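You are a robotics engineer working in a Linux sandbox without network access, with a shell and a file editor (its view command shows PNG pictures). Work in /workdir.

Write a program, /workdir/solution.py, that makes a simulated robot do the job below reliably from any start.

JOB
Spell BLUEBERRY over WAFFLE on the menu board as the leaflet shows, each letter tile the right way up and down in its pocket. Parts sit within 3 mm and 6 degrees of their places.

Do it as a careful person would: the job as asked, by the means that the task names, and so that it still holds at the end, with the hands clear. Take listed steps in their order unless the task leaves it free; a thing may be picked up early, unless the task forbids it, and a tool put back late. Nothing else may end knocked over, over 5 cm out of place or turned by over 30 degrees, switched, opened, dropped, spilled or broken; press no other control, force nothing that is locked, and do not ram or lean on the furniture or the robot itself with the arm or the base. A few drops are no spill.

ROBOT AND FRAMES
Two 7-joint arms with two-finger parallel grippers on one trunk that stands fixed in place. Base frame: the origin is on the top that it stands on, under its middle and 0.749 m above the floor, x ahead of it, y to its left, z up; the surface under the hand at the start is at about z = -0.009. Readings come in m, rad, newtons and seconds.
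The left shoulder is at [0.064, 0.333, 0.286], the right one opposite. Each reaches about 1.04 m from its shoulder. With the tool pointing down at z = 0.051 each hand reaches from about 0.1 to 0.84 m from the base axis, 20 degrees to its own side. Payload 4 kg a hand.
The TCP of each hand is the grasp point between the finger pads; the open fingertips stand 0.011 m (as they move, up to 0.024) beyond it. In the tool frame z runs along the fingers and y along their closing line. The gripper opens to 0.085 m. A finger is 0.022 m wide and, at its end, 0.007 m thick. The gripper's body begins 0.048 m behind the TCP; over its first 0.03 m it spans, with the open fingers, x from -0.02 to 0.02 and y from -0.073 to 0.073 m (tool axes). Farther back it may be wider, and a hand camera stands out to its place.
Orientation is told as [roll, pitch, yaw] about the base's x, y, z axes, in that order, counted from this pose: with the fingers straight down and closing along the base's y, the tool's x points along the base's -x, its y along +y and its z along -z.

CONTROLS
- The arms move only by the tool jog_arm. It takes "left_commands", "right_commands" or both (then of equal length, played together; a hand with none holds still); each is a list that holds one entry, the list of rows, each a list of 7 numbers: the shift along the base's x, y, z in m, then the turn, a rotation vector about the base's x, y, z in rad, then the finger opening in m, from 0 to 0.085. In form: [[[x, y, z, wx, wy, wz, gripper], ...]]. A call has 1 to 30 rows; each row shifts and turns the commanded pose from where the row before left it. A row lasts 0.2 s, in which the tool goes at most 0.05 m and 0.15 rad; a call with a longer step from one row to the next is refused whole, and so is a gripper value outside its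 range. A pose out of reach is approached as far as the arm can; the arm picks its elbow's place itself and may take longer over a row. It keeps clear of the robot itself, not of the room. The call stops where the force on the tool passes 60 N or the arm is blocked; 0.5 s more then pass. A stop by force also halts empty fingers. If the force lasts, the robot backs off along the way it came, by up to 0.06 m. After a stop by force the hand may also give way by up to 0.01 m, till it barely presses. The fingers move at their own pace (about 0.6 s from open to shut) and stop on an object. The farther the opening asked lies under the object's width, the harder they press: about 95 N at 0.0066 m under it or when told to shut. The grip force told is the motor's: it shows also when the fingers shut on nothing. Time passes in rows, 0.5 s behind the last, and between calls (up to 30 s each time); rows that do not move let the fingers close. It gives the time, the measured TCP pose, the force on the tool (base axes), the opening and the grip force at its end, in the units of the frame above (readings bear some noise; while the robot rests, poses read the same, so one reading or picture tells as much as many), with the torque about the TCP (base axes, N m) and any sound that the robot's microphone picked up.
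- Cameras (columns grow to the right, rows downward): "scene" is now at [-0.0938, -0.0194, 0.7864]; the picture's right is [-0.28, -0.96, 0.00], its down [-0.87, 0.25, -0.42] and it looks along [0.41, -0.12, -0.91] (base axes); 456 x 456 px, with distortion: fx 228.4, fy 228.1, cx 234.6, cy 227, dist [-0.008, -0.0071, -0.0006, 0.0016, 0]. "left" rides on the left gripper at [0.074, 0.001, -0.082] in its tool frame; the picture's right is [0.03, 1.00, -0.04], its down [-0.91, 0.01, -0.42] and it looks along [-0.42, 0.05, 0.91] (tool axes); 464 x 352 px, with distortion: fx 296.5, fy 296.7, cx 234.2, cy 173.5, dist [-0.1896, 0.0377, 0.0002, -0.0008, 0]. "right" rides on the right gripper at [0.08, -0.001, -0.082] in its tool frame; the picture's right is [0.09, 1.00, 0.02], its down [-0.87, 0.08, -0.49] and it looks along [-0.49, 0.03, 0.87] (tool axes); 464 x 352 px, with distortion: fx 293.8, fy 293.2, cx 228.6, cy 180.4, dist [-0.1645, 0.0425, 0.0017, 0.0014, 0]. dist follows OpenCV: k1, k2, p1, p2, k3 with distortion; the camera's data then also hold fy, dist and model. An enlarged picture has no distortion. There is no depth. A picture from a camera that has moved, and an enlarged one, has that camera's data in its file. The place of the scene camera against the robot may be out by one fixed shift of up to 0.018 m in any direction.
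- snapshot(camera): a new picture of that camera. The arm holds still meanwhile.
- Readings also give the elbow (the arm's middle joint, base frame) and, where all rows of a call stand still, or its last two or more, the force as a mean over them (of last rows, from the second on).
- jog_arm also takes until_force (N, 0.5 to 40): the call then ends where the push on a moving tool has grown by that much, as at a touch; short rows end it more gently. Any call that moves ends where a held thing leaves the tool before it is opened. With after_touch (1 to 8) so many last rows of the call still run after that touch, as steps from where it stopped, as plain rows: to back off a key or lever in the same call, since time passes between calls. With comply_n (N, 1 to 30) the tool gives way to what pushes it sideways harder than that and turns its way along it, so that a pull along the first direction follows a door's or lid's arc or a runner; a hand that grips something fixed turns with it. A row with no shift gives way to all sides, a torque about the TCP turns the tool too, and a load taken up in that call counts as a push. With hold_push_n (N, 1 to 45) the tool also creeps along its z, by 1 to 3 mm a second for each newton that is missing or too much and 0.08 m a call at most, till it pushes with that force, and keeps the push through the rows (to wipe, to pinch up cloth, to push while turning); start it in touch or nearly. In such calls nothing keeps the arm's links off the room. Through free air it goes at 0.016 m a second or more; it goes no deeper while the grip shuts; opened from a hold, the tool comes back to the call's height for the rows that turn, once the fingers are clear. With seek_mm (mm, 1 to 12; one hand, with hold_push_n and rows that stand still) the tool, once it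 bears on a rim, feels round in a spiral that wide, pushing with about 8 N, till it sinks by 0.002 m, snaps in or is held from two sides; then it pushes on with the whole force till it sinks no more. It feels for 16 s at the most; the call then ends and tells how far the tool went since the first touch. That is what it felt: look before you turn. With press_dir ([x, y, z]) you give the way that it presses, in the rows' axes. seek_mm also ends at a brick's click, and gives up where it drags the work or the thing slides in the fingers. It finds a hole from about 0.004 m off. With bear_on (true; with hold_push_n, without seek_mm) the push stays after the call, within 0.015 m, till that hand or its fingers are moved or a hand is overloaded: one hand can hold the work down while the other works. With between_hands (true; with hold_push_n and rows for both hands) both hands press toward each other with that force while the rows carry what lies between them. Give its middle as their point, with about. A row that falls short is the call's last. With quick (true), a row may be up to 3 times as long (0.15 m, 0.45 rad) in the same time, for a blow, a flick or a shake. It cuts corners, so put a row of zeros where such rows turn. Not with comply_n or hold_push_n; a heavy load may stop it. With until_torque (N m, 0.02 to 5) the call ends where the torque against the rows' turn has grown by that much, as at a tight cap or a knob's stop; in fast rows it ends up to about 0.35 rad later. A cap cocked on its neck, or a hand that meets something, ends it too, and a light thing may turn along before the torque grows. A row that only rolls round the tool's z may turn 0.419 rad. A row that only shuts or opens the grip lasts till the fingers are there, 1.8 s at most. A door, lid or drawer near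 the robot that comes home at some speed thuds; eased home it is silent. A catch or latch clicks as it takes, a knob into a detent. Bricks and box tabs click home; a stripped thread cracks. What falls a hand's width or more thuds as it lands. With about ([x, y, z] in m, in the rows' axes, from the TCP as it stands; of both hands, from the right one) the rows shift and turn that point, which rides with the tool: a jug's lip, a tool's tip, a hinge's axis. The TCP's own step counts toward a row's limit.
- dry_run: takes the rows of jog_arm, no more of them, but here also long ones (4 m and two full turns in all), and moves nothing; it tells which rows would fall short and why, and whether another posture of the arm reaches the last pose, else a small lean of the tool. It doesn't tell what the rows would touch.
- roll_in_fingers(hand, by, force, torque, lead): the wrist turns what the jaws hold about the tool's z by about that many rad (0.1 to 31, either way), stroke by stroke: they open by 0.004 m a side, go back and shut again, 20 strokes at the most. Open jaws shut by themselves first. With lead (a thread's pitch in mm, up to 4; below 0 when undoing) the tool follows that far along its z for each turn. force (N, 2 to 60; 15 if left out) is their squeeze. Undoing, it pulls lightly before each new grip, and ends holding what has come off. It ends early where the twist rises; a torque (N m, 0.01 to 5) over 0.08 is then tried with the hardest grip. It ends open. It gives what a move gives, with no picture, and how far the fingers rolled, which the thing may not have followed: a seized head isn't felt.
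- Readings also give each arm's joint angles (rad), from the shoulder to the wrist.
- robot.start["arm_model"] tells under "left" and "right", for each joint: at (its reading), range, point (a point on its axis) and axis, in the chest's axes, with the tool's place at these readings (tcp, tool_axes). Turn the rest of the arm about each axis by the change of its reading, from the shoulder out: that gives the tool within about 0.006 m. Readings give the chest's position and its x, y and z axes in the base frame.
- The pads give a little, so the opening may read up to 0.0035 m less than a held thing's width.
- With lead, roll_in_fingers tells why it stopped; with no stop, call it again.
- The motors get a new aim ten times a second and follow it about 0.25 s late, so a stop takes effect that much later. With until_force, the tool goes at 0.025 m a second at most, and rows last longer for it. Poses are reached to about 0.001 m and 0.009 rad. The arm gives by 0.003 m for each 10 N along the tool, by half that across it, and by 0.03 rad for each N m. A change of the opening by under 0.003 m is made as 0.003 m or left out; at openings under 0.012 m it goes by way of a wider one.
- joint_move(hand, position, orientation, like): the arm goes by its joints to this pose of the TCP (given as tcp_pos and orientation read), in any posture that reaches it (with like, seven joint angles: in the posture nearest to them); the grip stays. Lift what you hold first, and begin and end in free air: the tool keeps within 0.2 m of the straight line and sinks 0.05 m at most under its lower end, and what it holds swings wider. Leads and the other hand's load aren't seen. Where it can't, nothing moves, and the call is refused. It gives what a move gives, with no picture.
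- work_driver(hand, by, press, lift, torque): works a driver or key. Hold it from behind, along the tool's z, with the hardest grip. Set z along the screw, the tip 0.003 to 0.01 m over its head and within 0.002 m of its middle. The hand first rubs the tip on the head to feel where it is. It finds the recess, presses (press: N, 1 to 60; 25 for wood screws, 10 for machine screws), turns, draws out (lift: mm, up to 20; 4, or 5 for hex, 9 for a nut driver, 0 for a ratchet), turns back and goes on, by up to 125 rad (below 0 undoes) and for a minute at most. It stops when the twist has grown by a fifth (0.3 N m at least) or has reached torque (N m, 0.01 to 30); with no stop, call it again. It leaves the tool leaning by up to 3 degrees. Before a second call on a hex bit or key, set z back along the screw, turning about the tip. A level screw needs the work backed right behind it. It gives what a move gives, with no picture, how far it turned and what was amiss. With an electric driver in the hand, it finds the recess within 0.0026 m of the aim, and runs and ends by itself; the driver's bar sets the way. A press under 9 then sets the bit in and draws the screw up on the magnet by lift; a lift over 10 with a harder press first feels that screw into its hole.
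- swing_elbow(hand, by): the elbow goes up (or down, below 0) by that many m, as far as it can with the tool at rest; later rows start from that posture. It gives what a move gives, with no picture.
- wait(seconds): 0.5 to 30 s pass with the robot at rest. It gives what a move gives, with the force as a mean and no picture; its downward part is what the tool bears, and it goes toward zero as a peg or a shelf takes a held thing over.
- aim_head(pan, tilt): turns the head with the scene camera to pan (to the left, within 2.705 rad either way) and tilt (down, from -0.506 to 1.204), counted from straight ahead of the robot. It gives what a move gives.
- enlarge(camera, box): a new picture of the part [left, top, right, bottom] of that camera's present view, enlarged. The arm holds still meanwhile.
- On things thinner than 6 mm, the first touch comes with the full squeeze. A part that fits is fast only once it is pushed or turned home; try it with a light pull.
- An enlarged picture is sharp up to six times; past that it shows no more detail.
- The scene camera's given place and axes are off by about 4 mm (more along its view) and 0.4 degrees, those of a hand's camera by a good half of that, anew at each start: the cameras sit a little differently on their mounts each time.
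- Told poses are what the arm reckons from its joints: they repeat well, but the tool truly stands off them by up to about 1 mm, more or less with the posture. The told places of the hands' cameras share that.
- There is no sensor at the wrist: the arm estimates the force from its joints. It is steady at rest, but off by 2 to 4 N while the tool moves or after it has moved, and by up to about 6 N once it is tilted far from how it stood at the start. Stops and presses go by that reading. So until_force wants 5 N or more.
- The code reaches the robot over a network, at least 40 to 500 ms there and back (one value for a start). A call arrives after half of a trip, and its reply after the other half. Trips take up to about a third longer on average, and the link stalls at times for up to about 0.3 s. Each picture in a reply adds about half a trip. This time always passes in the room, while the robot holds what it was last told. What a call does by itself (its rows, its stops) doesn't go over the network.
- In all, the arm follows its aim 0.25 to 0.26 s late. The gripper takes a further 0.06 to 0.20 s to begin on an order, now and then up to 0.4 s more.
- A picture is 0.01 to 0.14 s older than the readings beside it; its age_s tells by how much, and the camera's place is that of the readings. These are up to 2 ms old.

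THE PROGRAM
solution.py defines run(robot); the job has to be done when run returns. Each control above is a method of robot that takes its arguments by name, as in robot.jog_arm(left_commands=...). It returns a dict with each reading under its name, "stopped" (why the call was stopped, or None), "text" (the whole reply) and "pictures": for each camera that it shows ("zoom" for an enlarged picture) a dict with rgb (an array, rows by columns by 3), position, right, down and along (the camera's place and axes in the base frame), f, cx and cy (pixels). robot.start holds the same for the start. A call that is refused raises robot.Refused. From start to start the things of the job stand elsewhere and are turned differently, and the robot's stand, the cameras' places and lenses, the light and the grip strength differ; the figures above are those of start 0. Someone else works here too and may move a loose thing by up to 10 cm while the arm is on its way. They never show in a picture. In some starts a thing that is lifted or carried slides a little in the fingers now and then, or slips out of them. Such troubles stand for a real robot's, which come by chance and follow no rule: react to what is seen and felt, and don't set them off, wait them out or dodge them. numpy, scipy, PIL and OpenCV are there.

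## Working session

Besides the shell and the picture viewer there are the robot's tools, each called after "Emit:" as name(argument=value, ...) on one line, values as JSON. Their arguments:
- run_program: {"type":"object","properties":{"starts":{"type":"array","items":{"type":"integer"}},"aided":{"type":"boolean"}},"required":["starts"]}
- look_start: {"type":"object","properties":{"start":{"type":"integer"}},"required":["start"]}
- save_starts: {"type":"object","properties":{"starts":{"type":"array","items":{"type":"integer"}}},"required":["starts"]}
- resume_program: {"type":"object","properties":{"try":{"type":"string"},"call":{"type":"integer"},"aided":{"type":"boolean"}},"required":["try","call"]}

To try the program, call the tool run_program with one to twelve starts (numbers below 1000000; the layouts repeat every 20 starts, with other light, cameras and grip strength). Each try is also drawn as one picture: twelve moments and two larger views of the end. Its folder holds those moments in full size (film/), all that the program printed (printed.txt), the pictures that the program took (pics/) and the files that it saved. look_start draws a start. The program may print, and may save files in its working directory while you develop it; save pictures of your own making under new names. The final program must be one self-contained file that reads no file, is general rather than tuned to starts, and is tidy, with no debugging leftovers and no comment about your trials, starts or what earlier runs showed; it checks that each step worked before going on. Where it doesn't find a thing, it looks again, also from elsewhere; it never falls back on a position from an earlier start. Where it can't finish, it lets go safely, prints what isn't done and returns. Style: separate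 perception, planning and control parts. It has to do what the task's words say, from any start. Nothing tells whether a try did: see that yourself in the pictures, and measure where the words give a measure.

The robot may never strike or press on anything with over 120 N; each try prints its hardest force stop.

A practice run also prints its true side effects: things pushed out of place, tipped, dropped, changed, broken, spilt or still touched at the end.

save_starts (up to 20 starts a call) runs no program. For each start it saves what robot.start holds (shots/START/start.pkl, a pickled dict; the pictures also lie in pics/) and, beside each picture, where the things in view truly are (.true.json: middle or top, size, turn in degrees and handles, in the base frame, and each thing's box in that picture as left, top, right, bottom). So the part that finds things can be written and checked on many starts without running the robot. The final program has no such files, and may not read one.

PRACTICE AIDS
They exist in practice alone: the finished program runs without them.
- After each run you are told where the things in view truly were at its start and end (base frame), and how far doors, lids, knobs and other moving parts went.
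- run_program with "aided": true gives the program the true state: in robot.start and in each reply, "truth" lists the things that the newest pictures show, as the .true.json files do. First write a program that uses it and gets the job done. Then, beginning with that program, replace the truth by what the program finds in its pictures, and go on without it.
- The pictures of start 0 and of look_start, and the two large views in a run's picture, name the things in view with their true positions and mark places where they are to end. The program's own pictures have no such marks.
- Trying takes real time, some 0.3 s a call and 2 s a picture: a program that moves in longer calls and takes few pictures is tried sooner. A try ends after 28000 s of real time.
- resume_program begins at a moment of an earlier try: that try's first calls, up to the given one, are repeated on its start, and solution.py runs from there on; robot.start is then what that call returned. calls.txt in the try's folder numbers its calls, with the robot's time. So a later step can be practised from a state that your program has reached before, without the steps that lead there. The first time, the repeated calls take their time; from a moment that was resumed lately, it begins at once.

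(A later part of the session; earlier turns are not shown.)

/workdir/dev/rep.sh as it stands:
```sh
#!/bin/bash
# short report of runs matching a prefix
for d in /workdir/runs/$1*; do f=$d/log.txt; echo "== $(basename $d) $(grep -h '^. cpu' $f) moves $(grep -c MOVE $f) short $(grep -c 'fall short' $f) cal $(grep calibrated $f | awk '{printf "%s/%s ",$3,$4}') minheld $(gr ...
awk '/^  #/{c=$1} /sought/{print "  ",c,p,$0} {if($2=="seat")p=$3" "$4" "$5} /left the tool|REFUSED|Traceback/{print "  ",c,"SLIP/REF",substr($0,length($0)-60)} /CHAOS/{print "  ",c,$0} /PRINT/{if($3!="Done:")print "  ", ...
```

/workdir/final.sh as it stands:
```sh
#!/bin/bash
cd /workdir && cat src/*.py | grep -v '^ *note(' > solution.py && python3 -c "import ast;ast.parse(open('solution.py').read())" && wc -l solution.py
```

```bash
cd /workdir && dev/rep.sh 028; n=$(grep -n MOVE runs/028_start182/log.txt | head -1 | cut -d: -f1); sed -n "$n,\$p" runs/028_start182/log.txt | grep -v '^. off' | cut -c1-230 | head -50
```

```text
== 028_start182 . cpu 89.3 moves 2 short 0 cal 39/0.301 49/0.348  minheld 0.902 pressed 2.0 2.9 
   #159 [0.2 -0.4 2.1 . sought [0.429 -0.257 0.0]
   #164 [0.1 0.6 2.9 . sought [0.47 -0.756 0.0]
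. MOVE None Y left 1 35 0.921 13.5 [0.00828 0.25 0.00746] [0.267 0.3 0.00746]
  #124 dry_run t   
  #125 jog_arm t1271.9  l n30 [-0.0589,0.1447,0.2206] [0.004,0.001,-2.14] q[0.3,-0.6,-1.1,2.2,-0.6,1.3,-2.1] F[1.4,1.5,-0.2] w0.0407/0.0 
  #126 jog_arm t1273.9  l n7 [0.0042,0.2446,0.0691] [-0.002,0.611,-2.143] q[-0.2,-1.0,-1.9,2.4,-0.7,1.2,-2.0] F[-0.2,0.4,1.7] w0.0407/0.0 
  #127 snapshot t {'camera': 'left'}  
. board fit 0 0
. tiles PY gone 
  #128 jog_arm t1275.6  l n3 [0.0042,0.2433,0.0445] [-0.001,0.613,-2.144] q[-0.3,-1.1,-1.9,2.4,-0.8,1.1,-1.9] F[-0.8,1.6,2.3] w0.0407/0.1 
  #129 jog_arm t1278.1 {'until_force': 8} l n9 [0.0039,0.2434,0.0234] [-0.001,0.613,-2.142] q[-0.3,-1.1,-2.0,2.4,-0.8,1.1,-1.9] F[-0.2,1.0,2.4] w0.0407/0.1 
  #130 jog_arm t1279.8  l n3 [0.0037,0.2435,0.0236] [-0.002,0.613,-2.138] q[-0.3,-1.1,-2.0,2.4,-0.8,1.1,-1.9] F[-0.1,0.7,2.6] w0.031/77.6 
  #131 jog_arm t1281.2  l n4 [0.0034,0.2434,0.0682] [-0.004,0.613,-2.138] q[-0.2,-1.0,-1.9,2.4,-0.7,1.2,-2.0] F[0.4,0.6,-0.7] w0.031/77.5 
  #132 dry_run t   
  #133 jog_arm t1288.3  l n30 [0.2749,0.372,0.1402] [0.0,-0.004,0.668] q[-2.2,-0.7,-1.4,2.4,-0.8,1.0,-2.5] F[0.2,-0.7,-0.4] w0.031/77.8 
  #134 jog_arm t1290.6  l n8 [0.2723,0.3044,0.068] [-0.004,0.615,0.787] q[-2.7,-1.0,-2.0,2.2,-0.8,1.4,-2.6] F[-0.3,-0.1,-1.1] w0.031/78.0 
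  #135 snapshot t {'camera': 'left'}  
. held match 0.902 [-0.3 -0.4 1.0 -0.0 -0.0 -4.0]
. tiles P gone 
  #136 jog_arm t1292.6  l n3 [0.2717,0.3057,0.043] [0.0,0.613,0.787] q[-2.8,-1.1,-2.0,2.2,-0.9,1.4,-2.5] F[-0.2,-0.7,-1.4] w0.031/77.5 
  #137 jog_arm t1295.5 {'until_force': 12} l n9 [0.2722,0.3056,0.0237] [0.0,0.613,0.787] q[-2.8,-1.1,-2.1,2.2,-0.9,1.4,-2.5] F[-1.3,-0.7,-1.3] w0.031/78.2 ["stopped in row 9 (left hand): the force on the tool changed by as much as
. seat [-0.4 -0.2 1.3 -1.5 1.5 -2.4] [-1.1 0.0 0.1]
  #138 jog_arm t1297.0  l n3 [0.2722,0.3055,0.0237] [0.0,0.613,0.787] q[-2.8,-1.1,-2.1,2.2,-0.9,1.4,-2.5] F[-1.3,-0.8,-2.3] w0.041/0.1 
  #139 jog_arm t1298.2  l n3 [0.2724,0.3061,0.0678] [-0.002,0.611,0.787] q[-2.7,-1.0,-2.0,2.2,-0.8,1.4,-2.6] F[-1.0,-1.7,-2.0] w0.041/0.2 
  #140 snapshot t {'camera': 'left'}  
. board fit 18 0.947
. new tile Y [0.267 0.3 0.00746] -44.9 8.54e-07
. tiles PY gone 
  #141 swing_elbow t1300.7 {'hand': 'left', 'by': 0.3} l n0 [0.2719,0.306,0.0682] [0.0,0.613,0.787] q[-3.1,-0.7,-2.5,2.2,-0.6,1.1,-2.9] F[0.0,-1.5,-1.7] w0.041/0.1 ['left hand out of reach, approached as far as the arm can: row 1'
. MOVE 8 Y right 0 12 0.316 0.944 [0.267 0.3 0.00746] [0.237 0.384 0.0229]
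  #142 dry_run t   
  #143 jog_arm t1308.4  l n30 [0.0603,0.6815,0.3698] [0.0,-0.01,-1.568] q[-2.5,0.7,-1.9,1.5,0.7,1.8,-0.9] F[-0.6,0.2,-1.3] w0.041/0.0 
  #144 jog_arm t1309.9  l n4 [0.0603,0.7803,0.3691] [0.0,-0.007,-1.566] q[-2.2,0.8,-1.6,1.2,0.8,1.8,-0.7] F[0.4,-0.8,-0.8] w0.041/0.1 
  #145 swing_elbow t1313.3 {'hand': 'left', 'by': 0.3} l n0 [0.0601,0.7797,0.3701] [-0.002,-0.005,-1.566] q[-1.7,0.3,-0.3,1.2,0.1,1.6,-0.1] F[-1.4,-0.3,0.3] w0.041/0.2 ['left hand out of reach, approached as far as the arm can: ro
  #146 dry_run t   
  #147 jog_arm t1320.8  r n30 [0.3449,-0.0209,0.3698] [0.0,-0.002,-1.257] q[0.3,0.3,-0.7,1.3,0.2,1.5,0.9] F[-0.2,-1.3,0.4] w0.0493/0.0 
  #148 jog_arm t1325.0  r n17 [0.2699,0.2981,0.0677] [0.002,0.211,-0.785] q[0.9,1.1,-0.7,1.0,0.5,1.1,0.9] F[0.9,-2.2,1.0] w0.0493/0.1 
  #149 snapshot t {'camera': 'right'}  
. board fit 78 1
. tiles YP gone 
  #150 jog_arm t1326.7  r n3 [0.2692,0.2968,0.0429] [0.002,0.211,-0.785] q[0.9,1.1,-0.7,1.0,0.5,1.0,0.9] F[0.2,-1.7,-0.3] w0.0493/0.1 
  #151 jog_arm t1329.9 {'until_force': 8} r n9 [0.2691,0.2969,0.0235] [0.002,0.211,-0.785] q[0.9,1.2,-0.7,1.1,0.5,1.0,0.9] F[1.1,-1.8,-0.5] w0.0493/0.1 
  #152 jog_arm t1331.8  r n3 [0.2691,0.2969,0.0236] [0.002,0.211,-0.785] q[0.9,1.2,-0.7,1.1,0.5,1.0,0.9] F[1.0,-1.6,-0.3] w0.0385/74.9 
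  #153 jog_arm t1333.3  r n4 [0.2692,0.2974,0.068] [-0.003,0.211,-0.787] q[0.9,1.1,-0.7,1.0,0.5,1.1,0.9] F[1.5,-2.3,0.4] w0.0385/75.4 
  #154 dry_run t   
  #155 jog_arm t1335.7  r n7 [0.2366,0.3817,0.0692] [-0.003,0.21,-1.464] q[1.1,1.2,-0.5,0.8,0.4,1.1,0.2] F[-0.9,-1.9,-0.5] w0.0385/74.9 
  #156 snapshot t {'camera': 'right'}  
. held match 0.93 [0.4 0.3 -1.0 0.0 0.1 2.2]
. board fit 172 0.994
. board [0.465 -1.2 0.0] -83.9
. tiles RRE gone 
  #157 jog_arm t1337.6  r n2 [0.2377,0.3798,0.0599] [-0.003,0.21,-1.464] q[1.1,1.2,-0.5,0.8,0.4,1.1,0.2] F[-1.4,-1.4,0.0] w0.0385/75.1 
```

View /workdir/runs/028_start182/film.png

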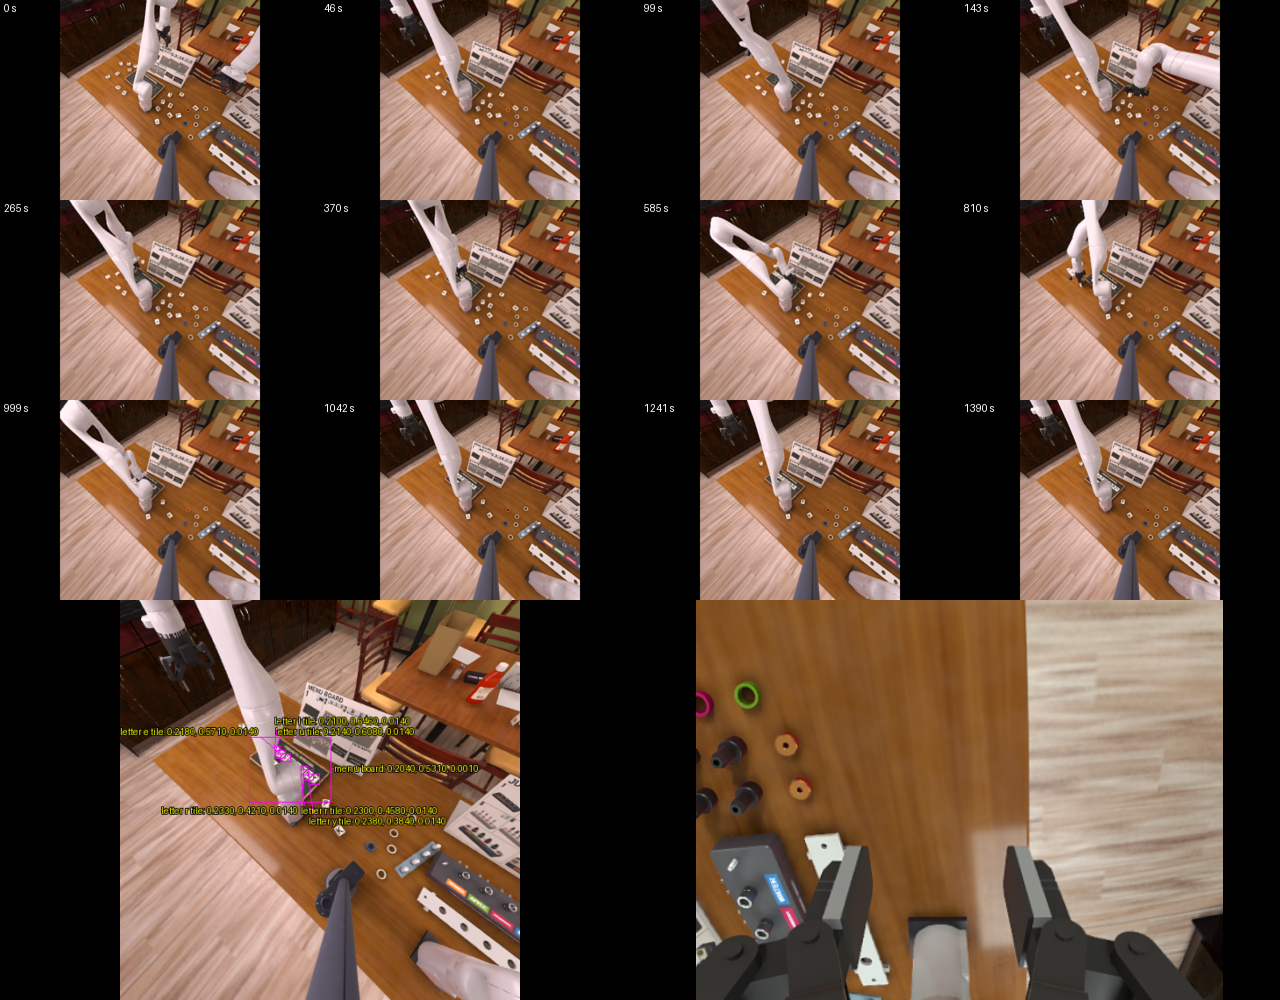

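```bash
cd /workdir && cat chaos.sh dev/chaos.py; (timeout 560 python3 dev/tumble.py 0 8 > /tmp/t0.txt 2>&1 &  timeout 560 python3 dev/tumble.py 1 8 > /tmp/t1.txt 2>&1; wait); cat /tmp/t0.txt /tmp/t1.txt
```

```text
#!/bin/bash
cd /workdir && cat src/*.py dev/spy.py dev/chaos.py > solution.py && python3 -c "import ast;ast.parse(open('solution.py').read())" && wc -l solution.py
# ---- development only: lets carried tiles fall, to practise recovery
_CH=dict(p=0.6,most=8,board=1,inner=-0.0095)
_rng=None; _drops=0; _world=None
_view2=Cameras.view
def _chaos_view(self,camera,picture):
    global _world; _world=self.world; return _view2(self,camera,picture)
Cameras.view=_chaos_view
_call=Link.call
def _chaos_call(self,name,**k):
    global _rng,_drops
    if _rng is None: _rng=np.random.default_rng(int(abs(self.readings['pictures']['scene']['f'])*1000)+_SEED)
    if _SPY._n>500: raise SystemExit('cap')
    h=next((h for h in SIDES if h+'_commands' in k),None)
    if name=='jog_arm' and len(k)==1 and _drops<_CH['most'] and self.readings[h+'_finger_force']>5:
        rows=np.array(k[h+'_commands'][0]); w=self.readings[h+'_grip_width']
        P=np.array(self.readings[h+'_tcp_pos'])+np.cumsum(rows[:,:3],0)
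        if len(rows)>6 and rows[0,6]<w-0.003 and _rng.random()<_CH['p']:
            over=[i for i in range(len(rows)) if _CH['inner']<_world.board_box().distance(np.r_[P[i,:2],_world.table+0.011])<0.015]
            if over or _rng.random()>_CH['board']:
                i=max(0,_rng.choice(over if over and _rng.random()<_CH['board'] else range(len(rows)))-1)
                shut=rows[0,6]; rows=rows[:i+4].copy(); rows[i:,6]=w+0.008
                _call(self,name,**{h+'_commands':[rows.tolist()]})
                r=_call(self,name,**{h+'_commands':[[[0,0,0,0,0,0,shut]]*2]})
                _drops+=1; note('CHAOS',apply(inverse(_world.board.pose),P[min(i+1,len(P)-1)])*1e3)
                return {**r,'stopped':'the held thing left the tool'}
    return _call(self,name,**k)
Link.call=_chaos_call
_SEED=0
019_start142 151 rest 2 [-0.115  0.589] first grips 0 spots 16 0.4s
019_start144 377 rest 2 [0.07 0.23] first grips 5 spots 16 1.9s
020_start158 247 rest 5 [ 0.29  -0.364] first grips 0 spots 16 0.4s
020_start158 117 rest 4 [ 0.088 -0.026] first grips 0 spots 16 0.4s
{(np.False_, True): 50, (np.True_, True): 26, (np.False_, False): 4} time median 0.7 max 3.2
020_start159 456 rest 5 [ 0.271 -0.55 ] first grips 5 spots 16 0.4s
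{(np.False_, True): 54, (np.True_, True): 25, (np.False_, False): 1} time median 0.7 max 5.9
```

```bash
cd /workdir && ./final.sh; python3 dev/lint.py; awk 'length>100' solution.py | wc -l; grep -c 'note(' solution.py; grep -n 'open(\|truth\|pickle' solution.py; cp solution.py /tmp/solution_029.py; cp -r src /tmp/src_029; ls runs/028_start182 runs/024_start160; ls runs | tail -3
```

```text
2218 solution.py
unused def run
unused globals {'run'}
  '")\n    job.report()\n'
0
0
runs/024_start160:
calls.txt
film
film.png
pics
printed.txt
solution.py

runs/028_start182:
calls.pkl
calls.txt
film
film.png
log.txt
pics
printed.txt
solution.py
world.pkl
026_start202
027_start182
028_start182
```

Emit:
run_program(starts=[220,221,222,223,224,225,226,227,228,229])

```text
start 220: the program ran to its end; ended at 883 s after 438 calls; force stops 0; side effects: none; picture: runs/029_start220/film.png
truly, at the start (base frame, m): menu board middle [0.319, -0.191, 0.002], turned -94.0 degrees; letter b tile middle [0.167, 0.054, 0.0], turned -84.0 degrees; letter l tile middle [0.334, -0.505, 0.0], turned 57.0 degrees; letter u tile middle [0.531, 0.034, 0.0], turned 4.0 degrees; letter b tile middle [0.434, -0.642, 0.0], turned 27.0 degrees; letter e tile middle [0.29, 0.097, 0.0], turned 74.0 degrees; letter r tile middle [0.358, 0.103, 0.0], turned -98.0 degrees; letter r tile middle [0.26, -0.41, 0.0], turned -119.0 degrees; letter y tile middle [0.399, 0.152, 0.0], turned -110.0 degrees; letter w tile middle [0.476, -0.499, 0.0], turned -44.0 degrees; letter a tile middle [0.396, -0.431, 0.0], turned 16.0 degrees; letter f tile middle [0.329, 0.329, 0.0], turned 85.0 degrees; letter f tile middle [0.217, 0.147, 0.0], turned -164.0 degrees; letter l tile middle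 [0.317, -0.571, 0.0], turned 7.0 degrees; letter e tile middle [0.428, 0.043, 0.0], turned -158.0 degrees; leaflet middle [0.6, -0.238, 0.133], turned -92.0 degrees
truly, at the end (base frame, m): menu board middle [0.319, -0.191, 0.002], turned -94.0 degrees; letter b tile middle [0.336, -0.192, 0.014], turned -94.0 degrees; letter l tile middle [0.266, -0.243, 0.014], turned -93.0 degrees; letter u tile middle [0.34, -0.118, 0.014], turned -93.0 degrees; letter e tile middle [0.263, -0.28, 0.014], turned -94.0 degrees; letter b tile middle [0.345, -0.045, 0.014], turned -94.0 degrees; letter e tile middle [0.333, -0.229, 0.014], turned -94.0 degrees; letter r tile middle [0.331, -0.266, 0.014], turned -94.0 degrees; letter r tile middle [0.328, -0.302, 0.014], turned -94.0 degrees; letter y tile middle [0.326, -0.339, 0.014], turned -94.0 degrees; letter w tile middle [0.276, -0.095, 0.014], turned -94.0 degrees; letter a tile middle [0.273, -0.132, 0.014], turned -94.0 degrees; letter f tile middle [0.269, -0.206, 0.014], turned -94.0 degrees; letter f tile middle [0.271, -0.169, 0.014], turned -94.0 degrees; letter l tile middle [0.342, -0.081, 0.014], turned -94.0 degrees; letter e tile middle [0.338, -0.155, 0.014], turned -93.0 degrees
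Done: the board reads BLUEBERRY over WAFFLE.

start 221: the program ran to its end; ended at 838 s after 406 calls; force stops 0; side effects: none; picture: runs/029_start221/film.png
truly, at the start (base frame, m): menu board middle [0.381, 0.294, 0.001], turned -94.0 degrees; letter b tile middle [0.328, -0.014, -0.001], turned -3.0 degrees; letter l tile middle [0.399, 0.028, -0.001], turned 161.0 degrees; letter e tile middle [0.358, 0.63, -0.001], turned -38.0 degrees; letter b tile middle [0.103, 0.12, -0.001], turned 148.0 degrees; letter e tile middle [0.277, 0.582, -0.001], turned -93.0 degrees; letter r tile middle [0.252, 0.049, -0.001], turned -150.0 degrees; letter r tile middle [0.468, 0.548, -0.001], turned -167.0 degrees; letter y tile middle [0.48, -0.031, -0.001], turned 97.0 degrees; letter w tile middle [0.447, -0.086, -0.001], turned -98.0 degrees; letter a tile middle [0.481, -0.151, -0.001], turned -61.0 degrees; letter f tile middle [0.346, 0.737, -0.001], turned 49.0 degrees; letter f tile middle [0.54, 0.603, -0.001], turned -170.0 degrees; letter l tile middle [0.201, 0.438, -0.001], turned 116.0 degrees; letter e tile middle [0.362, 0.534, -0.001], turned 79.0 degrees; letter p tile middle [0.331, 0.041, -0.001], turned -88.0 degrees
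truly, at the end (base frame, m): menu board middle [0.381, 0.294, 0.001], turned -94.0 degrees; letter b tile middle [0.409, 0.442, 0.013], turned -94.0 degrees; letter l tile middle [0.407, 0.405, 0.013], turned -94.0 degrees; letter u tile middle [0.404, 0.367, 0.013], turned -94.0 degrees; letter e tile middle [0.401, 0.33, 0.013], turned -95.0 degrees; letter b tile middle [0.398, 0.293, 0.013], turned -94.0 degrees; letter e tile middle [0.324, 0.205, 0.013], turned -94.0 degrees; letter r tile middle [0.389, 0.182, 0.013], turned -94.0 degrees; letter r tile middle [0.392, 0.219, 0.013], turned -94.0 degrees; letter y tile middle [0.386, 0.144, 0.013], turned -94.0 degrees; letter w tile middle [0.339, 0.391, 0.013], turned -94.0 degrees; letter a tile middle [0.335, 0.354, 0.013], turned -95.0 degrees; letter f tile middle [0.33, 0.279, 0.013], turned -94.0 degrees; letter f tile middle [0.332, 0.317, 0.013], turned -94.0 degrees; letter l tile middle [0.327, 0.242, 0.013], turned -94.0 degrees; letter e tile middle [0.395, 0.256, 0.013], turned -94.0 degrees
Setback: the R does not show where it was.
Done: the board reads BLUEBERRY over WAFFLE.

start 222: the program ran to its end; ended at 1014 s after 469 calls; force stops 0; side effects: none; picture: runs/029_start222/film.png
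truly, at the start (base frame, m): menu board middle [0.204, 0.531, 0.001], turned -84.0 degrees; letter b tile middle [0.197, 0.766, -0.001], turned 58.0 degrees; letter l tile middle [0.289, 0.267, -0.001], turned 110.0 degrees; letter u tile middle [0.24, 0.843, -0.001], turned -129.0 degrees; letter e tile middle [0.075, 0.809, -0.001], turned 103.0 degrees; letter b tile middle [0.214, 0.192, -0.001], turned 108.0 degrees; letter e tile middle [-0.016, 0.66, -0.001], turned -166.0 degrees; letter r tile middle [0.356, 0.031, -0.001], turned -6.0 degrees; letter r tile middle [-0.019, 0.84, -0.001], turned -93.0 degrees; letter y tile middle [0.034, 0.17, -0.001], turned 149.0 degrees; letter w tile middle [0.372, 0.195, -0.001], turned 16.0 degrees; letter a tile middle [-0.007, 0.57, -0.001], turned 121.0 degrees; letter f tile middle [0.115, 0.245, -0.001], turned 166.0 degrees; letter f tile middle [0.275, 0.765, -0.001], turned -124.0 degrees; letter l tile middle [0.198, 0.087, -0.001], turned -121.0 degrees; letter e tile middle [0.378, 0.766, -0.001], turned -47.0 degrees
truly, at the end (base frame, m): menu board middle [0.204, 0.531, 0.001], turned -84.0 degrees; letter b tile middle [0.206, 0.683, 0.014], turned -84.0 degrees; letter l tile middle [0.16, 0.47, 0.014], turned -84.0 degrees; letter u tile middle [0.214, 0.608, 0.014], turned -84.0 degrees; letter e tile middle [0.164, 0.432, 0.014], turned -84.0 degrees; letter b tile middle [0.222, 0.533, 0.014], turned -84.0 degrees; letter e tile middle [0.226, 0.496, 0.014], turned -84.0 degrees; letter r tile middle [0.23, 0.458, 0.014], turned -84.0 degrees; letter r tile middle [0.233, 0.42, 0.014], turned -84.0 degrees; letter y tile middle [0.237, 0.383, 0.014], turned -84.0 degrees; letter w tile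 middle [0.145, 0.62, 0.014], turned -84.0 degrees; letter a tile middle [0.149, 0.582, 0.014], turned -85.0 degrees; letter f tile middle [0.157, 0.507, 0.014], turned -84.0 degrees; letter f tile middle [0.153, 0.545, 0.014], turned -85.0 degrees; letter l tile middle [0.21, 0.645, 0.014], turned -84.0 degrees; letter e tile middle [0.218, 0.571, 0.014], turned -84.0 degrees
Done: the board reads BLUEBERRY over WAFFLE.

start 223: the program ran to its end; ended at 918 s after 414 calls; force stops 0; side effects: none; picture: runs/029_start223/film.png
truly, at the start (base frame, m): menu board middle [0.329, -0.034, 0.002], turned -86.0 degrees; letter b tile middle [0.424, -0.387, 0.0], turned -131.0 degrees; letter l tile middle [0.33, -0.394, 0.0], turned 99.0 degrees; letter u tile middle [0.182, -0.351, 0.0], turned 79.0 degrees; letter e tile middle [0.157, -0.22, 0.0], turned -71.0 degrees; letter b tile middle [0.154, 0.113, 0.0], turned 176.0 degrees; letter e tile middle [0.245, 0.42, 0.0], turned 32.0 degrees; letter r tile middle [0.273, -0.472, 0.0], turned 79.0 degrees; letter r tile middle [0.548, 0.275, 0.0], turned 114.0 degrees; letter y tile middle [0.367, 0.216, 0.0], turned 98.0 degrees; letter w tile middle [0.252, 0.327, 0.0], turned -155.0 degrees; letter a tile middle [0.177, 0.301, 0.0], turned -14.0 degrees; letter f tile middle [0.57, 0.127, 0.0], turned 45.0 degrees; letter f tile middle [0.505, -0.4, 0.0], turned -7.0 degrees; letter l tile middle [0.33, 0.369, 0.0], turned -170.0 degrees; letter e tile middle [0.4, -0.268, 0.0], turned -175.0 degrees
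truly, at the end (base frame, m): menu board middle [0.329, -0.034, 0.002], turned -86.0 degrees; letter b tile middle [0.346, -0.032, 0.014], turned -87.0 degrees; letter l tile middle [0.339, 0.078, 0.014], turned -86.0 degrees; letter u tile middle [0.341, 0.041, 0.014], turned -86.0 degrees; letter e tile middle [0.348, -0.07, 0.014], turned -86.0 degrees; letter b tile middle [0.336, 0.116, 0.014], turned -86.0 degrees; letter e tile middle [0.285, -0.13, 0.014], turned -86.0 degrees; letter r tile middle [0.353, -0.144, 0.014], turned -87.0 degrees; letter r tile middle [0.351, -0.106, 0.014], turned -86.0 degrees; letter y tile middle [0.355, -0.181, 0.014], turned -86.0 degrees; letter w tile middle [0.274, 0.056, 0.014], turned -86.0 degrees; letter a tile middle [0.276, 0.019, 0.014], turned -87.0 degrees; letter f tile middle [0.281, -0.055, 0.014], turned -87.0 degrees; letter f tile middle [0.278, -0.018, 0.014], turned -87.0 degrees; letter l tile middle [0.283, -0.092, 0.014], turned -86.0 degrees; letter e tile middle [0.344, 0.005, 0.014], turned -86.0 degrees
Done: the board reads BLUEBERRY over WAFFLE.

start 224: the program ran to its end; ended at 941 s after 443 calls; force stops 0; side effects: none; picture: runs/029_start224/film.png
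truly, at the start (base frame, m): menu board middle [0.314, 0.043, 0.006], turned -94.0 degrees; letter l tile middle [0.355, -0.286, 0.004], turned -52.0 degrees; letter u tile middle [0.367, 0.281, 0.004], turned -66.0 degrees; letter e tile middle [0.4, -0.383, 0.004], turned -179.0 degrees; letter b tile middle [0.516, -0.283, 0.004], turned 2.0 degrees; letter e tile middle [0.027, 0.221, 0.004], turned -89.0 degrees; letter r tile middle [0.492, -0.216, 0.004], turned -116.0 degrees; letter r tile middle [0.0, 0.168, 0.004], turned -107.0 degrees; letter y tile middle [0.346, 0.518, 0.004], turned 39.0 degrees; letter w tile middle [0.197, 0.368, 0.004], turned -83.0 degrees; letter a tile middle [0.239, -0.365, 0.004], turned -6.0 degrees; letter f tile middle [0.588, -0.287, 0.004], turned 179.0 degrees; letter f tile middle [0.294, -0.259, 0.004], turned 88.0 degrees; letter l tile middle [0.239, 0.31, 0.004], turned -77.0 degrees; letter e tile middle [0.351, 0.346, 0.004], turned 117.0 degrees; leaflet middle [0.569, 0.098, 0.136], turned -88.0 degrees
truly, at the end (base frame, m): menu board middle [0.314, 0.043, 0.006], turned -94.0 degrees; letter b tile middle [0.334, 0.042, 0.019], turned -94.0 degrees; letter l tile middle [0.255, -0.016, 0.019], turned -94.0 degrees; letter u tile middle [0.339, 0.125, 0.019], turned -94.0 degrees; letter e tile middle [0.336, 0.084, 0.019], turned -94.0 degrees; letter b tile middle [0.345, 0.208, 0.019], turned -93.0 degrees; letter e tile middle [0.252, -0.057, 0.019], turned -94.0 degrees; letter r tile middle [0.328, -0.041, 0.019], turned -94.0 degrees; letter r tile middle [0.325, -0.082, 0.019], turned -94.0 degrees; letter y tile middle [0.322, -0.124, 0.019], turned -94.0 degrees; letter w tile middle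 [0.266, 0.151, 0.019], turned -94.0 degrees; letter a tile middle [0.263, 0.11, 0.019], turned -94.0 degrees; letter f tile middle [0.261, 0.068, 0.019], turned -94.0 degrees; letter f tile middle [0.258, 0.027, 0.019], turned -94.0 degrees; letter l tile middle [0.342, 0.167, 0.019], turned -94.0 degrees; letter e tile middle [0.33, 0.0, 0.019], turned -94.0 degrees
Setback: the left hand lost its tile.
Done: the board reads BLUEBERRY over WAFFLE.

start 225: the program ran to its end; ended at 838 s after 445 calls; force stops 0; side effects: none; picture: runs/029_start225/film.png
truly, at the start (base frame, m): menu board middle [0.29, -0.1, 0.008], turned -87.0 degrees; letter l tile middle [0.329, -0.437, 0.006], turned -89.0 degrees; letter u tile middle [0.276, 0.342, 0.006], turned 85.0 degrees; letter e tile middle [0.098, -0.234, 0.006], turned 33.0 degrees; letter b tile middle [0.415, -0.574, 0.006], turned 91.0 degrees; letter e tile middle [0.25, 0.23, 0.006], turned 66.0 degrees; letter r tile middle [0.37, -0.35, 0.006], turned -128.0 degrees; letter r tile middle [0.44, 0.129, 0.006], turned 138.0 degrees; letter y tile middle [0.285, 0.418, 0.006], turned 162.0 degrees; letter w tile middle [0.088, 0.059, 0.006], turned 87.0 degrees; letter a tile middle [0.424, -0.44, 0.006], turned -12.0 degrees; letter f tile middle [0.285, -0.493, 0.006], turned -172.0 degrees; letter f tile middle [0.172, 0.288, 0.006], turned -176.0 degrees; letter l tile middle [0.339, 0.165, 0.006], turned 24.0 degrees; letter e tile middle [0.508, 0.117, 0.006], turned -84.0 degrees; leaflet middle [0.548, -0.167, 0.125], turned -90.0 degrees
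truly, at the end (base frame, m): menu board middle [0.29, -0.1, 0.008], turned -87.0 degrees; letter b tile middle [0.309, -0.099, 0.022], turned -87.0 degrees; letter l tile middle [0.239, -0.165, 0.022], turned -87.0 degrees; letter u tile middle [0.305, -0.017, 0.022], turned -87.0 degrees; letter e tile middle [0.241, -0.206, 0.022], turned -87.0 degrees; letter b tile middle [0.3, 0.064, 0.022], turned -87.0 degrees; letter e tile middle [0.306, -0.058, 0.022], turned -87.0 degrees; letter r tile middle [0.316, -0.222, 0.022], turned -87.0 degrees; letter r tile middle [0.314, -0.181, 0.022], turned -87.0 degrees; letter y tile middle [0.318, -0.263, 0.022], turned -87.0 degrees; letter w tile middle [0.23, -0.001, 0.022], turned -87.0 degrees; letter a tile middle [0.232, -0.042, 0.022], turned -87.0 degrees; letter f tile middle [0.234, -0.083, 0.022], turned -86.0 degrees; letter f tile middle [0.237, -0.123, 0.022], turned -87.0 degrees; letter l tile middle [0.302, 0.024, 0.022], turned -87.0 degrees; letter e tile middle [0.312, -0.14, 0.022], turned -87.0 degrees
Setback: the B does not show where it was.
Done: the board reads BLUEBERRY over WAFFLE.

start 226: the program ran to its end; ended at 847 s after 424 calls; force stops 0; side effects: none; picture: runs/029_start226/film.png
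truly, at the start (base frame, m): menu board middle [0.311, 0.136, 0.008], turned -103.0 degrees; letter b tile middle [0.454, 0.42, 0.006], turned 33.0 degrees; letter l tile middle [0.346, 0.641, 0.006], turned -125.0 degrees; letter u tile middle [0.44, -0.197, 0.006], turned -124.0 degrees; letter e tile middle [0.308, 0.393, 0.006], turned -130.0 degrees; letter b tile middle [0.495, -0.093, 0.006], turned -120.0 degrees; letter r tile middle [0.085, -0.021, 0.006], turned 95.0 degrees; letter r tile middle [0.285, -0.194, 0.006], turned 69.0 degrees; letter y tile middle [0.187, 0.336, 0.006], turned 161.0 degrees; letter w tile middle [0.209, 0.468, 0.006], turned -102.0 degrees; letter a tile middle [0.118, -0.169, 0.006], turned 95.0 degrees; letter f tile middle [0.401, -0.316, 0.006], turned -71.0 degrees; letter f tile middle [0.379, 0.375, 0.006], turned -174.0 degrees; letter l tile middle [0.318, 0.504, 0.006], turned 80.0 degrees; letter e tile middle [0.382, -0.224, 0.006], turned -103.0 degrees; leaflet middle [0.589, 0.143, 0.122], turned -99.0 degrees
truly, at the end (base frame, m): menu board middle [0.311, 0.136, 0.008], turned -103.0 degrees; letter b tile middle [0.367, 0.291, 0.021], turned -103.0 degrees; letter l tile middle [0.357, 0.251, 0.021], turned -103.0 degrees; letter u tile middle [0.348, 0.212, 0.021], turned -103.0 degrees; letter e tile middle [0.32, 0.091, 0.021], turned -103.0 degrees; letter b tile middle [0.33, 0.131, 0.021], turned -103.0 degrees; letter e tile middle [0.235, 0.049, 0.021], turned -103.0 degrees; letter r tile middle [0.302, 0.012, 0.021], turned -103.0 degrees; letter r tile middle [0.311, 0.052, 0.021], turned -103.0 degrees; letter y tile middle [0.292, -0.027, 0.021], turned -103.0 degrees; letter w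 tile middle [0.281, 0.248, 0.021], turned -103.0 degrees; letter a tile middle [0.272, 0.208, 0.021], turned -104.0 degrees; letter f tile middle [0.263, 0.168, 0.021], turned -103.0 degrees; letter f tile middle [0.254, 0.128, 0.021], turned -103.0 degrees; letter l tile middle [0.245, 0.089, 0.021], turned -103.0 degrees; letter e tile middle [0.339, 0.172, 0.021], turned -103.0 degrees
Setback: the W does not show where it was.
Done: the board reads BLUEBERRY over WAFFLE.

start 227: the program ran to its end; ended at 855 s after 413 calls; force stops 0; side effects: none; picture: runs/029_start227/film.png
truly, at the start (base frame, m): menu board middle [0.347, 0.003, 0.001], turned -93.0 degrees; letter b tile middle [0.307, 0.266, -0.001], turned -78.0 degrees; letter l tile middle [0.073, -0.115, -0.001], turned -71.0 degrees; letter u tile middle [0.472, -0.262, -0.001], turned 89.0 degrees; letter e tile middle [0.35, -0.25, -0.001], turned 117.0 degrees; letter b tile middle [0.268, -0.339, -0.001], turned 91.0 degrees; letter e tile middle [0.303, 0.342, -0.001], turned -68.0 degrees; letter r tile middle [0.164, 0.316, -0.001], turned -103.0 degrees; letter r tile middle [0.211, 0.371, -0.001], turned -129.0 degrees; letter y tile middle [0.465, 0.32, -0.001], turned -51.0 degrees; letter w tile middle [0.415, 0.487, -0.001], turned 70.0 degrees; letter a tile middle [0.375, 0.29, -0.001], turned -72.0 degrees; letter f tile middle [0.421, -0.25, -0.001], turned -179.0 degrees; letter f tile middle [0.472, -0.323, -0.001], turned -12.0 degrees; letter l tile middle [0.262, -0.411, -0.001], turned -146.0 degrees; letter e tile middle [0.152, 0.142, -0.001], turned 147.0 degrees
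truly, at the end (base frame, m): menu board middle [0.347, 0.003, 0.001], turned -93.0 degrees; letter b tile middle [0.373, 0.154, 0.014], turned -93.0 degrees; letter l tile middle [0.371, 0.115, 0.014], turned -93.0 degrees; letter u tile middle [0.369, 0.078, 0.014], turned -94.0 degrees; letter e tile middle [0.367, 0.04, 0.014], turned -93.0 degrees; letter b tile middle [0.365, 0.003, 0.014], turned -93.0 degrees; letter e tile middle [0.291, -0.088, 0.014], turned -93.0 degrees; letter r tile middle [0.359, -0.111, 0.014], turned -93.0 degrees; letter r tile middle [0.36, -0.073, 0.014], turned -93.0 degrees; letter y tile middle [0.356, -0.148, 0.014], turned -93.0 degrees; letter w tile middle [0.303, 0.1, 0.014], turned -93.0 degrees; letter a tile middle [0.3, 0.063, 0.014], turned -93.0 degrees; letter f tile middle [0.298, 0.025, 0.014], turned -93.0 degrees; letter f tile middle [0.296, -0.013, 0.014], turned -94.0 degrees; letter l tile middle [0.294, -0.05, 0.014], turned -93.0 degrees; letter e tile middle [0.363, -0.035, 0.014], turned -93.0 degrees
Setback: the left hand lost its tile.
Done: the board reads BLUEBERRY over WAFFLE.

start 228: the program ran to its end; ended at 866 s after 415 calls; force stops 0; side effects: none; picture: runs/029_start228/film.png
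truly, at the start (base frame, m): menu board middle [0.369, -0.08, 0.005], turned -98.0 degrees; letter b tile middle [0.139, 0.218, 0.003], turned 84.0 degrees; letter l tile middle [0.45, -0.386, 0.003], turned -143.0 degrees; letter u tile middle [0.346, 0.257, 0.003], turned 38.0 degrees; letter e tile middle [0.423, -0.532, 0.003], turned 95.0 degrees; letter b tile middle [0.459, 0.356, 0.003], turned 71.0 degrees; letter e tile middle [0.155, -0.299, 0.003], turned -35.0 degrees; letter r tile middle [0.392, -0.313, 0.003], turned -89.0 degrees; letter r tile middle [0.328, 0.188, 0.003], turned 91.0 degrees; letter y tile middle [0.39, 0.165, 0.003], turned 155.0 degrees; letter a tile middle [0.438, 0.139, 0.003], turned 61.0 degrees; letter f tile middle [0.114, 0.087, 0.003], turned 8.0 degrees; letter f tile middle [0.207, -0.242, 0.003], turned 70.0 degrees; letter l tile middle [0.321, -0.463, 0.003], turned -112.0 degrees; letter e tile middle [0.5, 0.213, 0.003], turned 15.0 degrees; leaflet middle [0.598, -0.13, 0.123], turned -100.0 degrees
truly, at the end (base frame, m): menu board middle [0.369, -0.08, 0.005], turned -98.0 degrees; letter b tile middle [0.386, -0.082, 0.017], turned -98.0 degrees; letter l tile middle [0.401, 0.029, 0.017], turned -98.0 degrees; letter u tile middle [0.396, -0.009, 0.017], turned -98.0 degrees; letter e tile middle [0.391, -0.045, 0.017], turned -97.0 degrees; letter b tile middle [0.406, 0.065, 0.017], turned -98.0 degrees; letter e tile middle [0.308, -0.166, 0.017], turned -97.0 degrees; letter r tile middle [0.371, -0.192, 0.017], turned -98.0 degrees; letter r tile middle [0.376, -0.156, 0.017], turned -97.0 degrees; letter y tile middle [0.367, -0.229, 0.017], turned -98.0 degrees; letter w tile middle [0.332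, 0.019, 0.017], turned -98.0 degrees; letter a tile middle [0.327, -0.018, 0.017], turned -98.0 degrees; letter f tile middle [0.322, -0.055, 0.017], turned -98.0 degrees; letter f tile middle [0.318, -0.092, 0.017], turned -97.0 degrees; letter l tile middle [0.313, -0.128, 0.017], turned -98.0 degrees; letter e tile middle [0.381, -0.119, 0.017], turned -98.0 degrees
Setback: the E does not show where it was.
Done: the board reads BLUEBERRY over WAFFLE.

start 229: the program ran to its end; ended at 833 s after 412 calls; force stops 0; side effects: none; picture: runs/029_start229/film.png
truly, at the start (base frame, m): menu board middle [0.394, -0.062, 0.007], turned -84.0 degrees; letter b tile middle [0.591, -0.446, 0.005], turned -47.0 degrees; letter l tile middle [0.356, -0.438, 0.005], turned -174.0 degrees; letter u tile middle [0.445, -0.321, 0.005], turned -18.0 degrees; letter e tile middle [0.431, -0.391, 0.005], turned 99.0 degrees; letter b tile middle [0.24, 0.317, 0.005], turned 171.0 degrees; letter e tile middle [0.353, 0.388, 0.005], turned 75.0 degrees; letter r tile middle [0.576, -0.327, 0.005], turned 108.0 degrees; letter r tile middle [0.222, 0.441, 0.005], turned 23.0 degrees; letter y tile middle [0.2, 0.148, 0.005], turned -90.0 degrees; letter w tile middle [0.315, 0.254, 0.005], turned 76.0 degrees; letter a tile middle [0.128, -0.269, 0.005], turned 30.0 degrees; letter f tile middle [0.401, 0.18, 0.005], turned 134.0 degrees; letter f tile middle [0.19, -0.454, 0.005], turned -34.0 degrees; letter l tile middle [0.461, 0.284, 0.005], turned -175.0 degrees; letter e tile middle [0.139, 0.224, 0.005], turned -75.0 degrees
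truly, at the end (base frame, m): menu board middle [0.394, -0.062, 0.007], turned -84.0 degrees; letter b tile middle [0.395, 0.088, 0.019], turned -84.0 degrees; letter l tile middle [0.35, -0.123, 0.019], turned -84.0 degrees; letter u tile middle [0.403, 0.014, 0.019], turned -84.0 degrees; letter e tile middle [0.407, -0.023, 0.019], turned -84.0 degrees; letter b tile middle [0.411, -0.06, 0.019], turned -84.0 degrees; letter e tile middle [0.415, -0.097, 0.019], turned -84.0 degrees; letter r tile middle [0.419, -0.133, 0.019], turned -84.0 degrees; letter r tile middle [0.422, -0.171, 0.019], turned -84.0 degrees; letter y tile middle [0.426, -0.207, 0.019], turned -84.0 degrees; letter w tile middle [0.335, 0.025, 0.019], turned -84.0 degrees; letter a tile middle [0.339, -0.012, 0.019], turned -84.0 degrees; letter f tile middle [0.343, -0.048, 0.019], turned -84.0 degrees; letter f tile middle [0.347, -0.086, 0.019], turned -84.0 degrees; letter l tile middle [0.399, 0.051, 0.019], turned -84.0 degrees; letter e tile middle [0.354, -0.159, 0.019], turned -84.0 degrees
Setback: the U does not show where it was.
Done: the board reads BLUEBERRY over WAFFLE.
```

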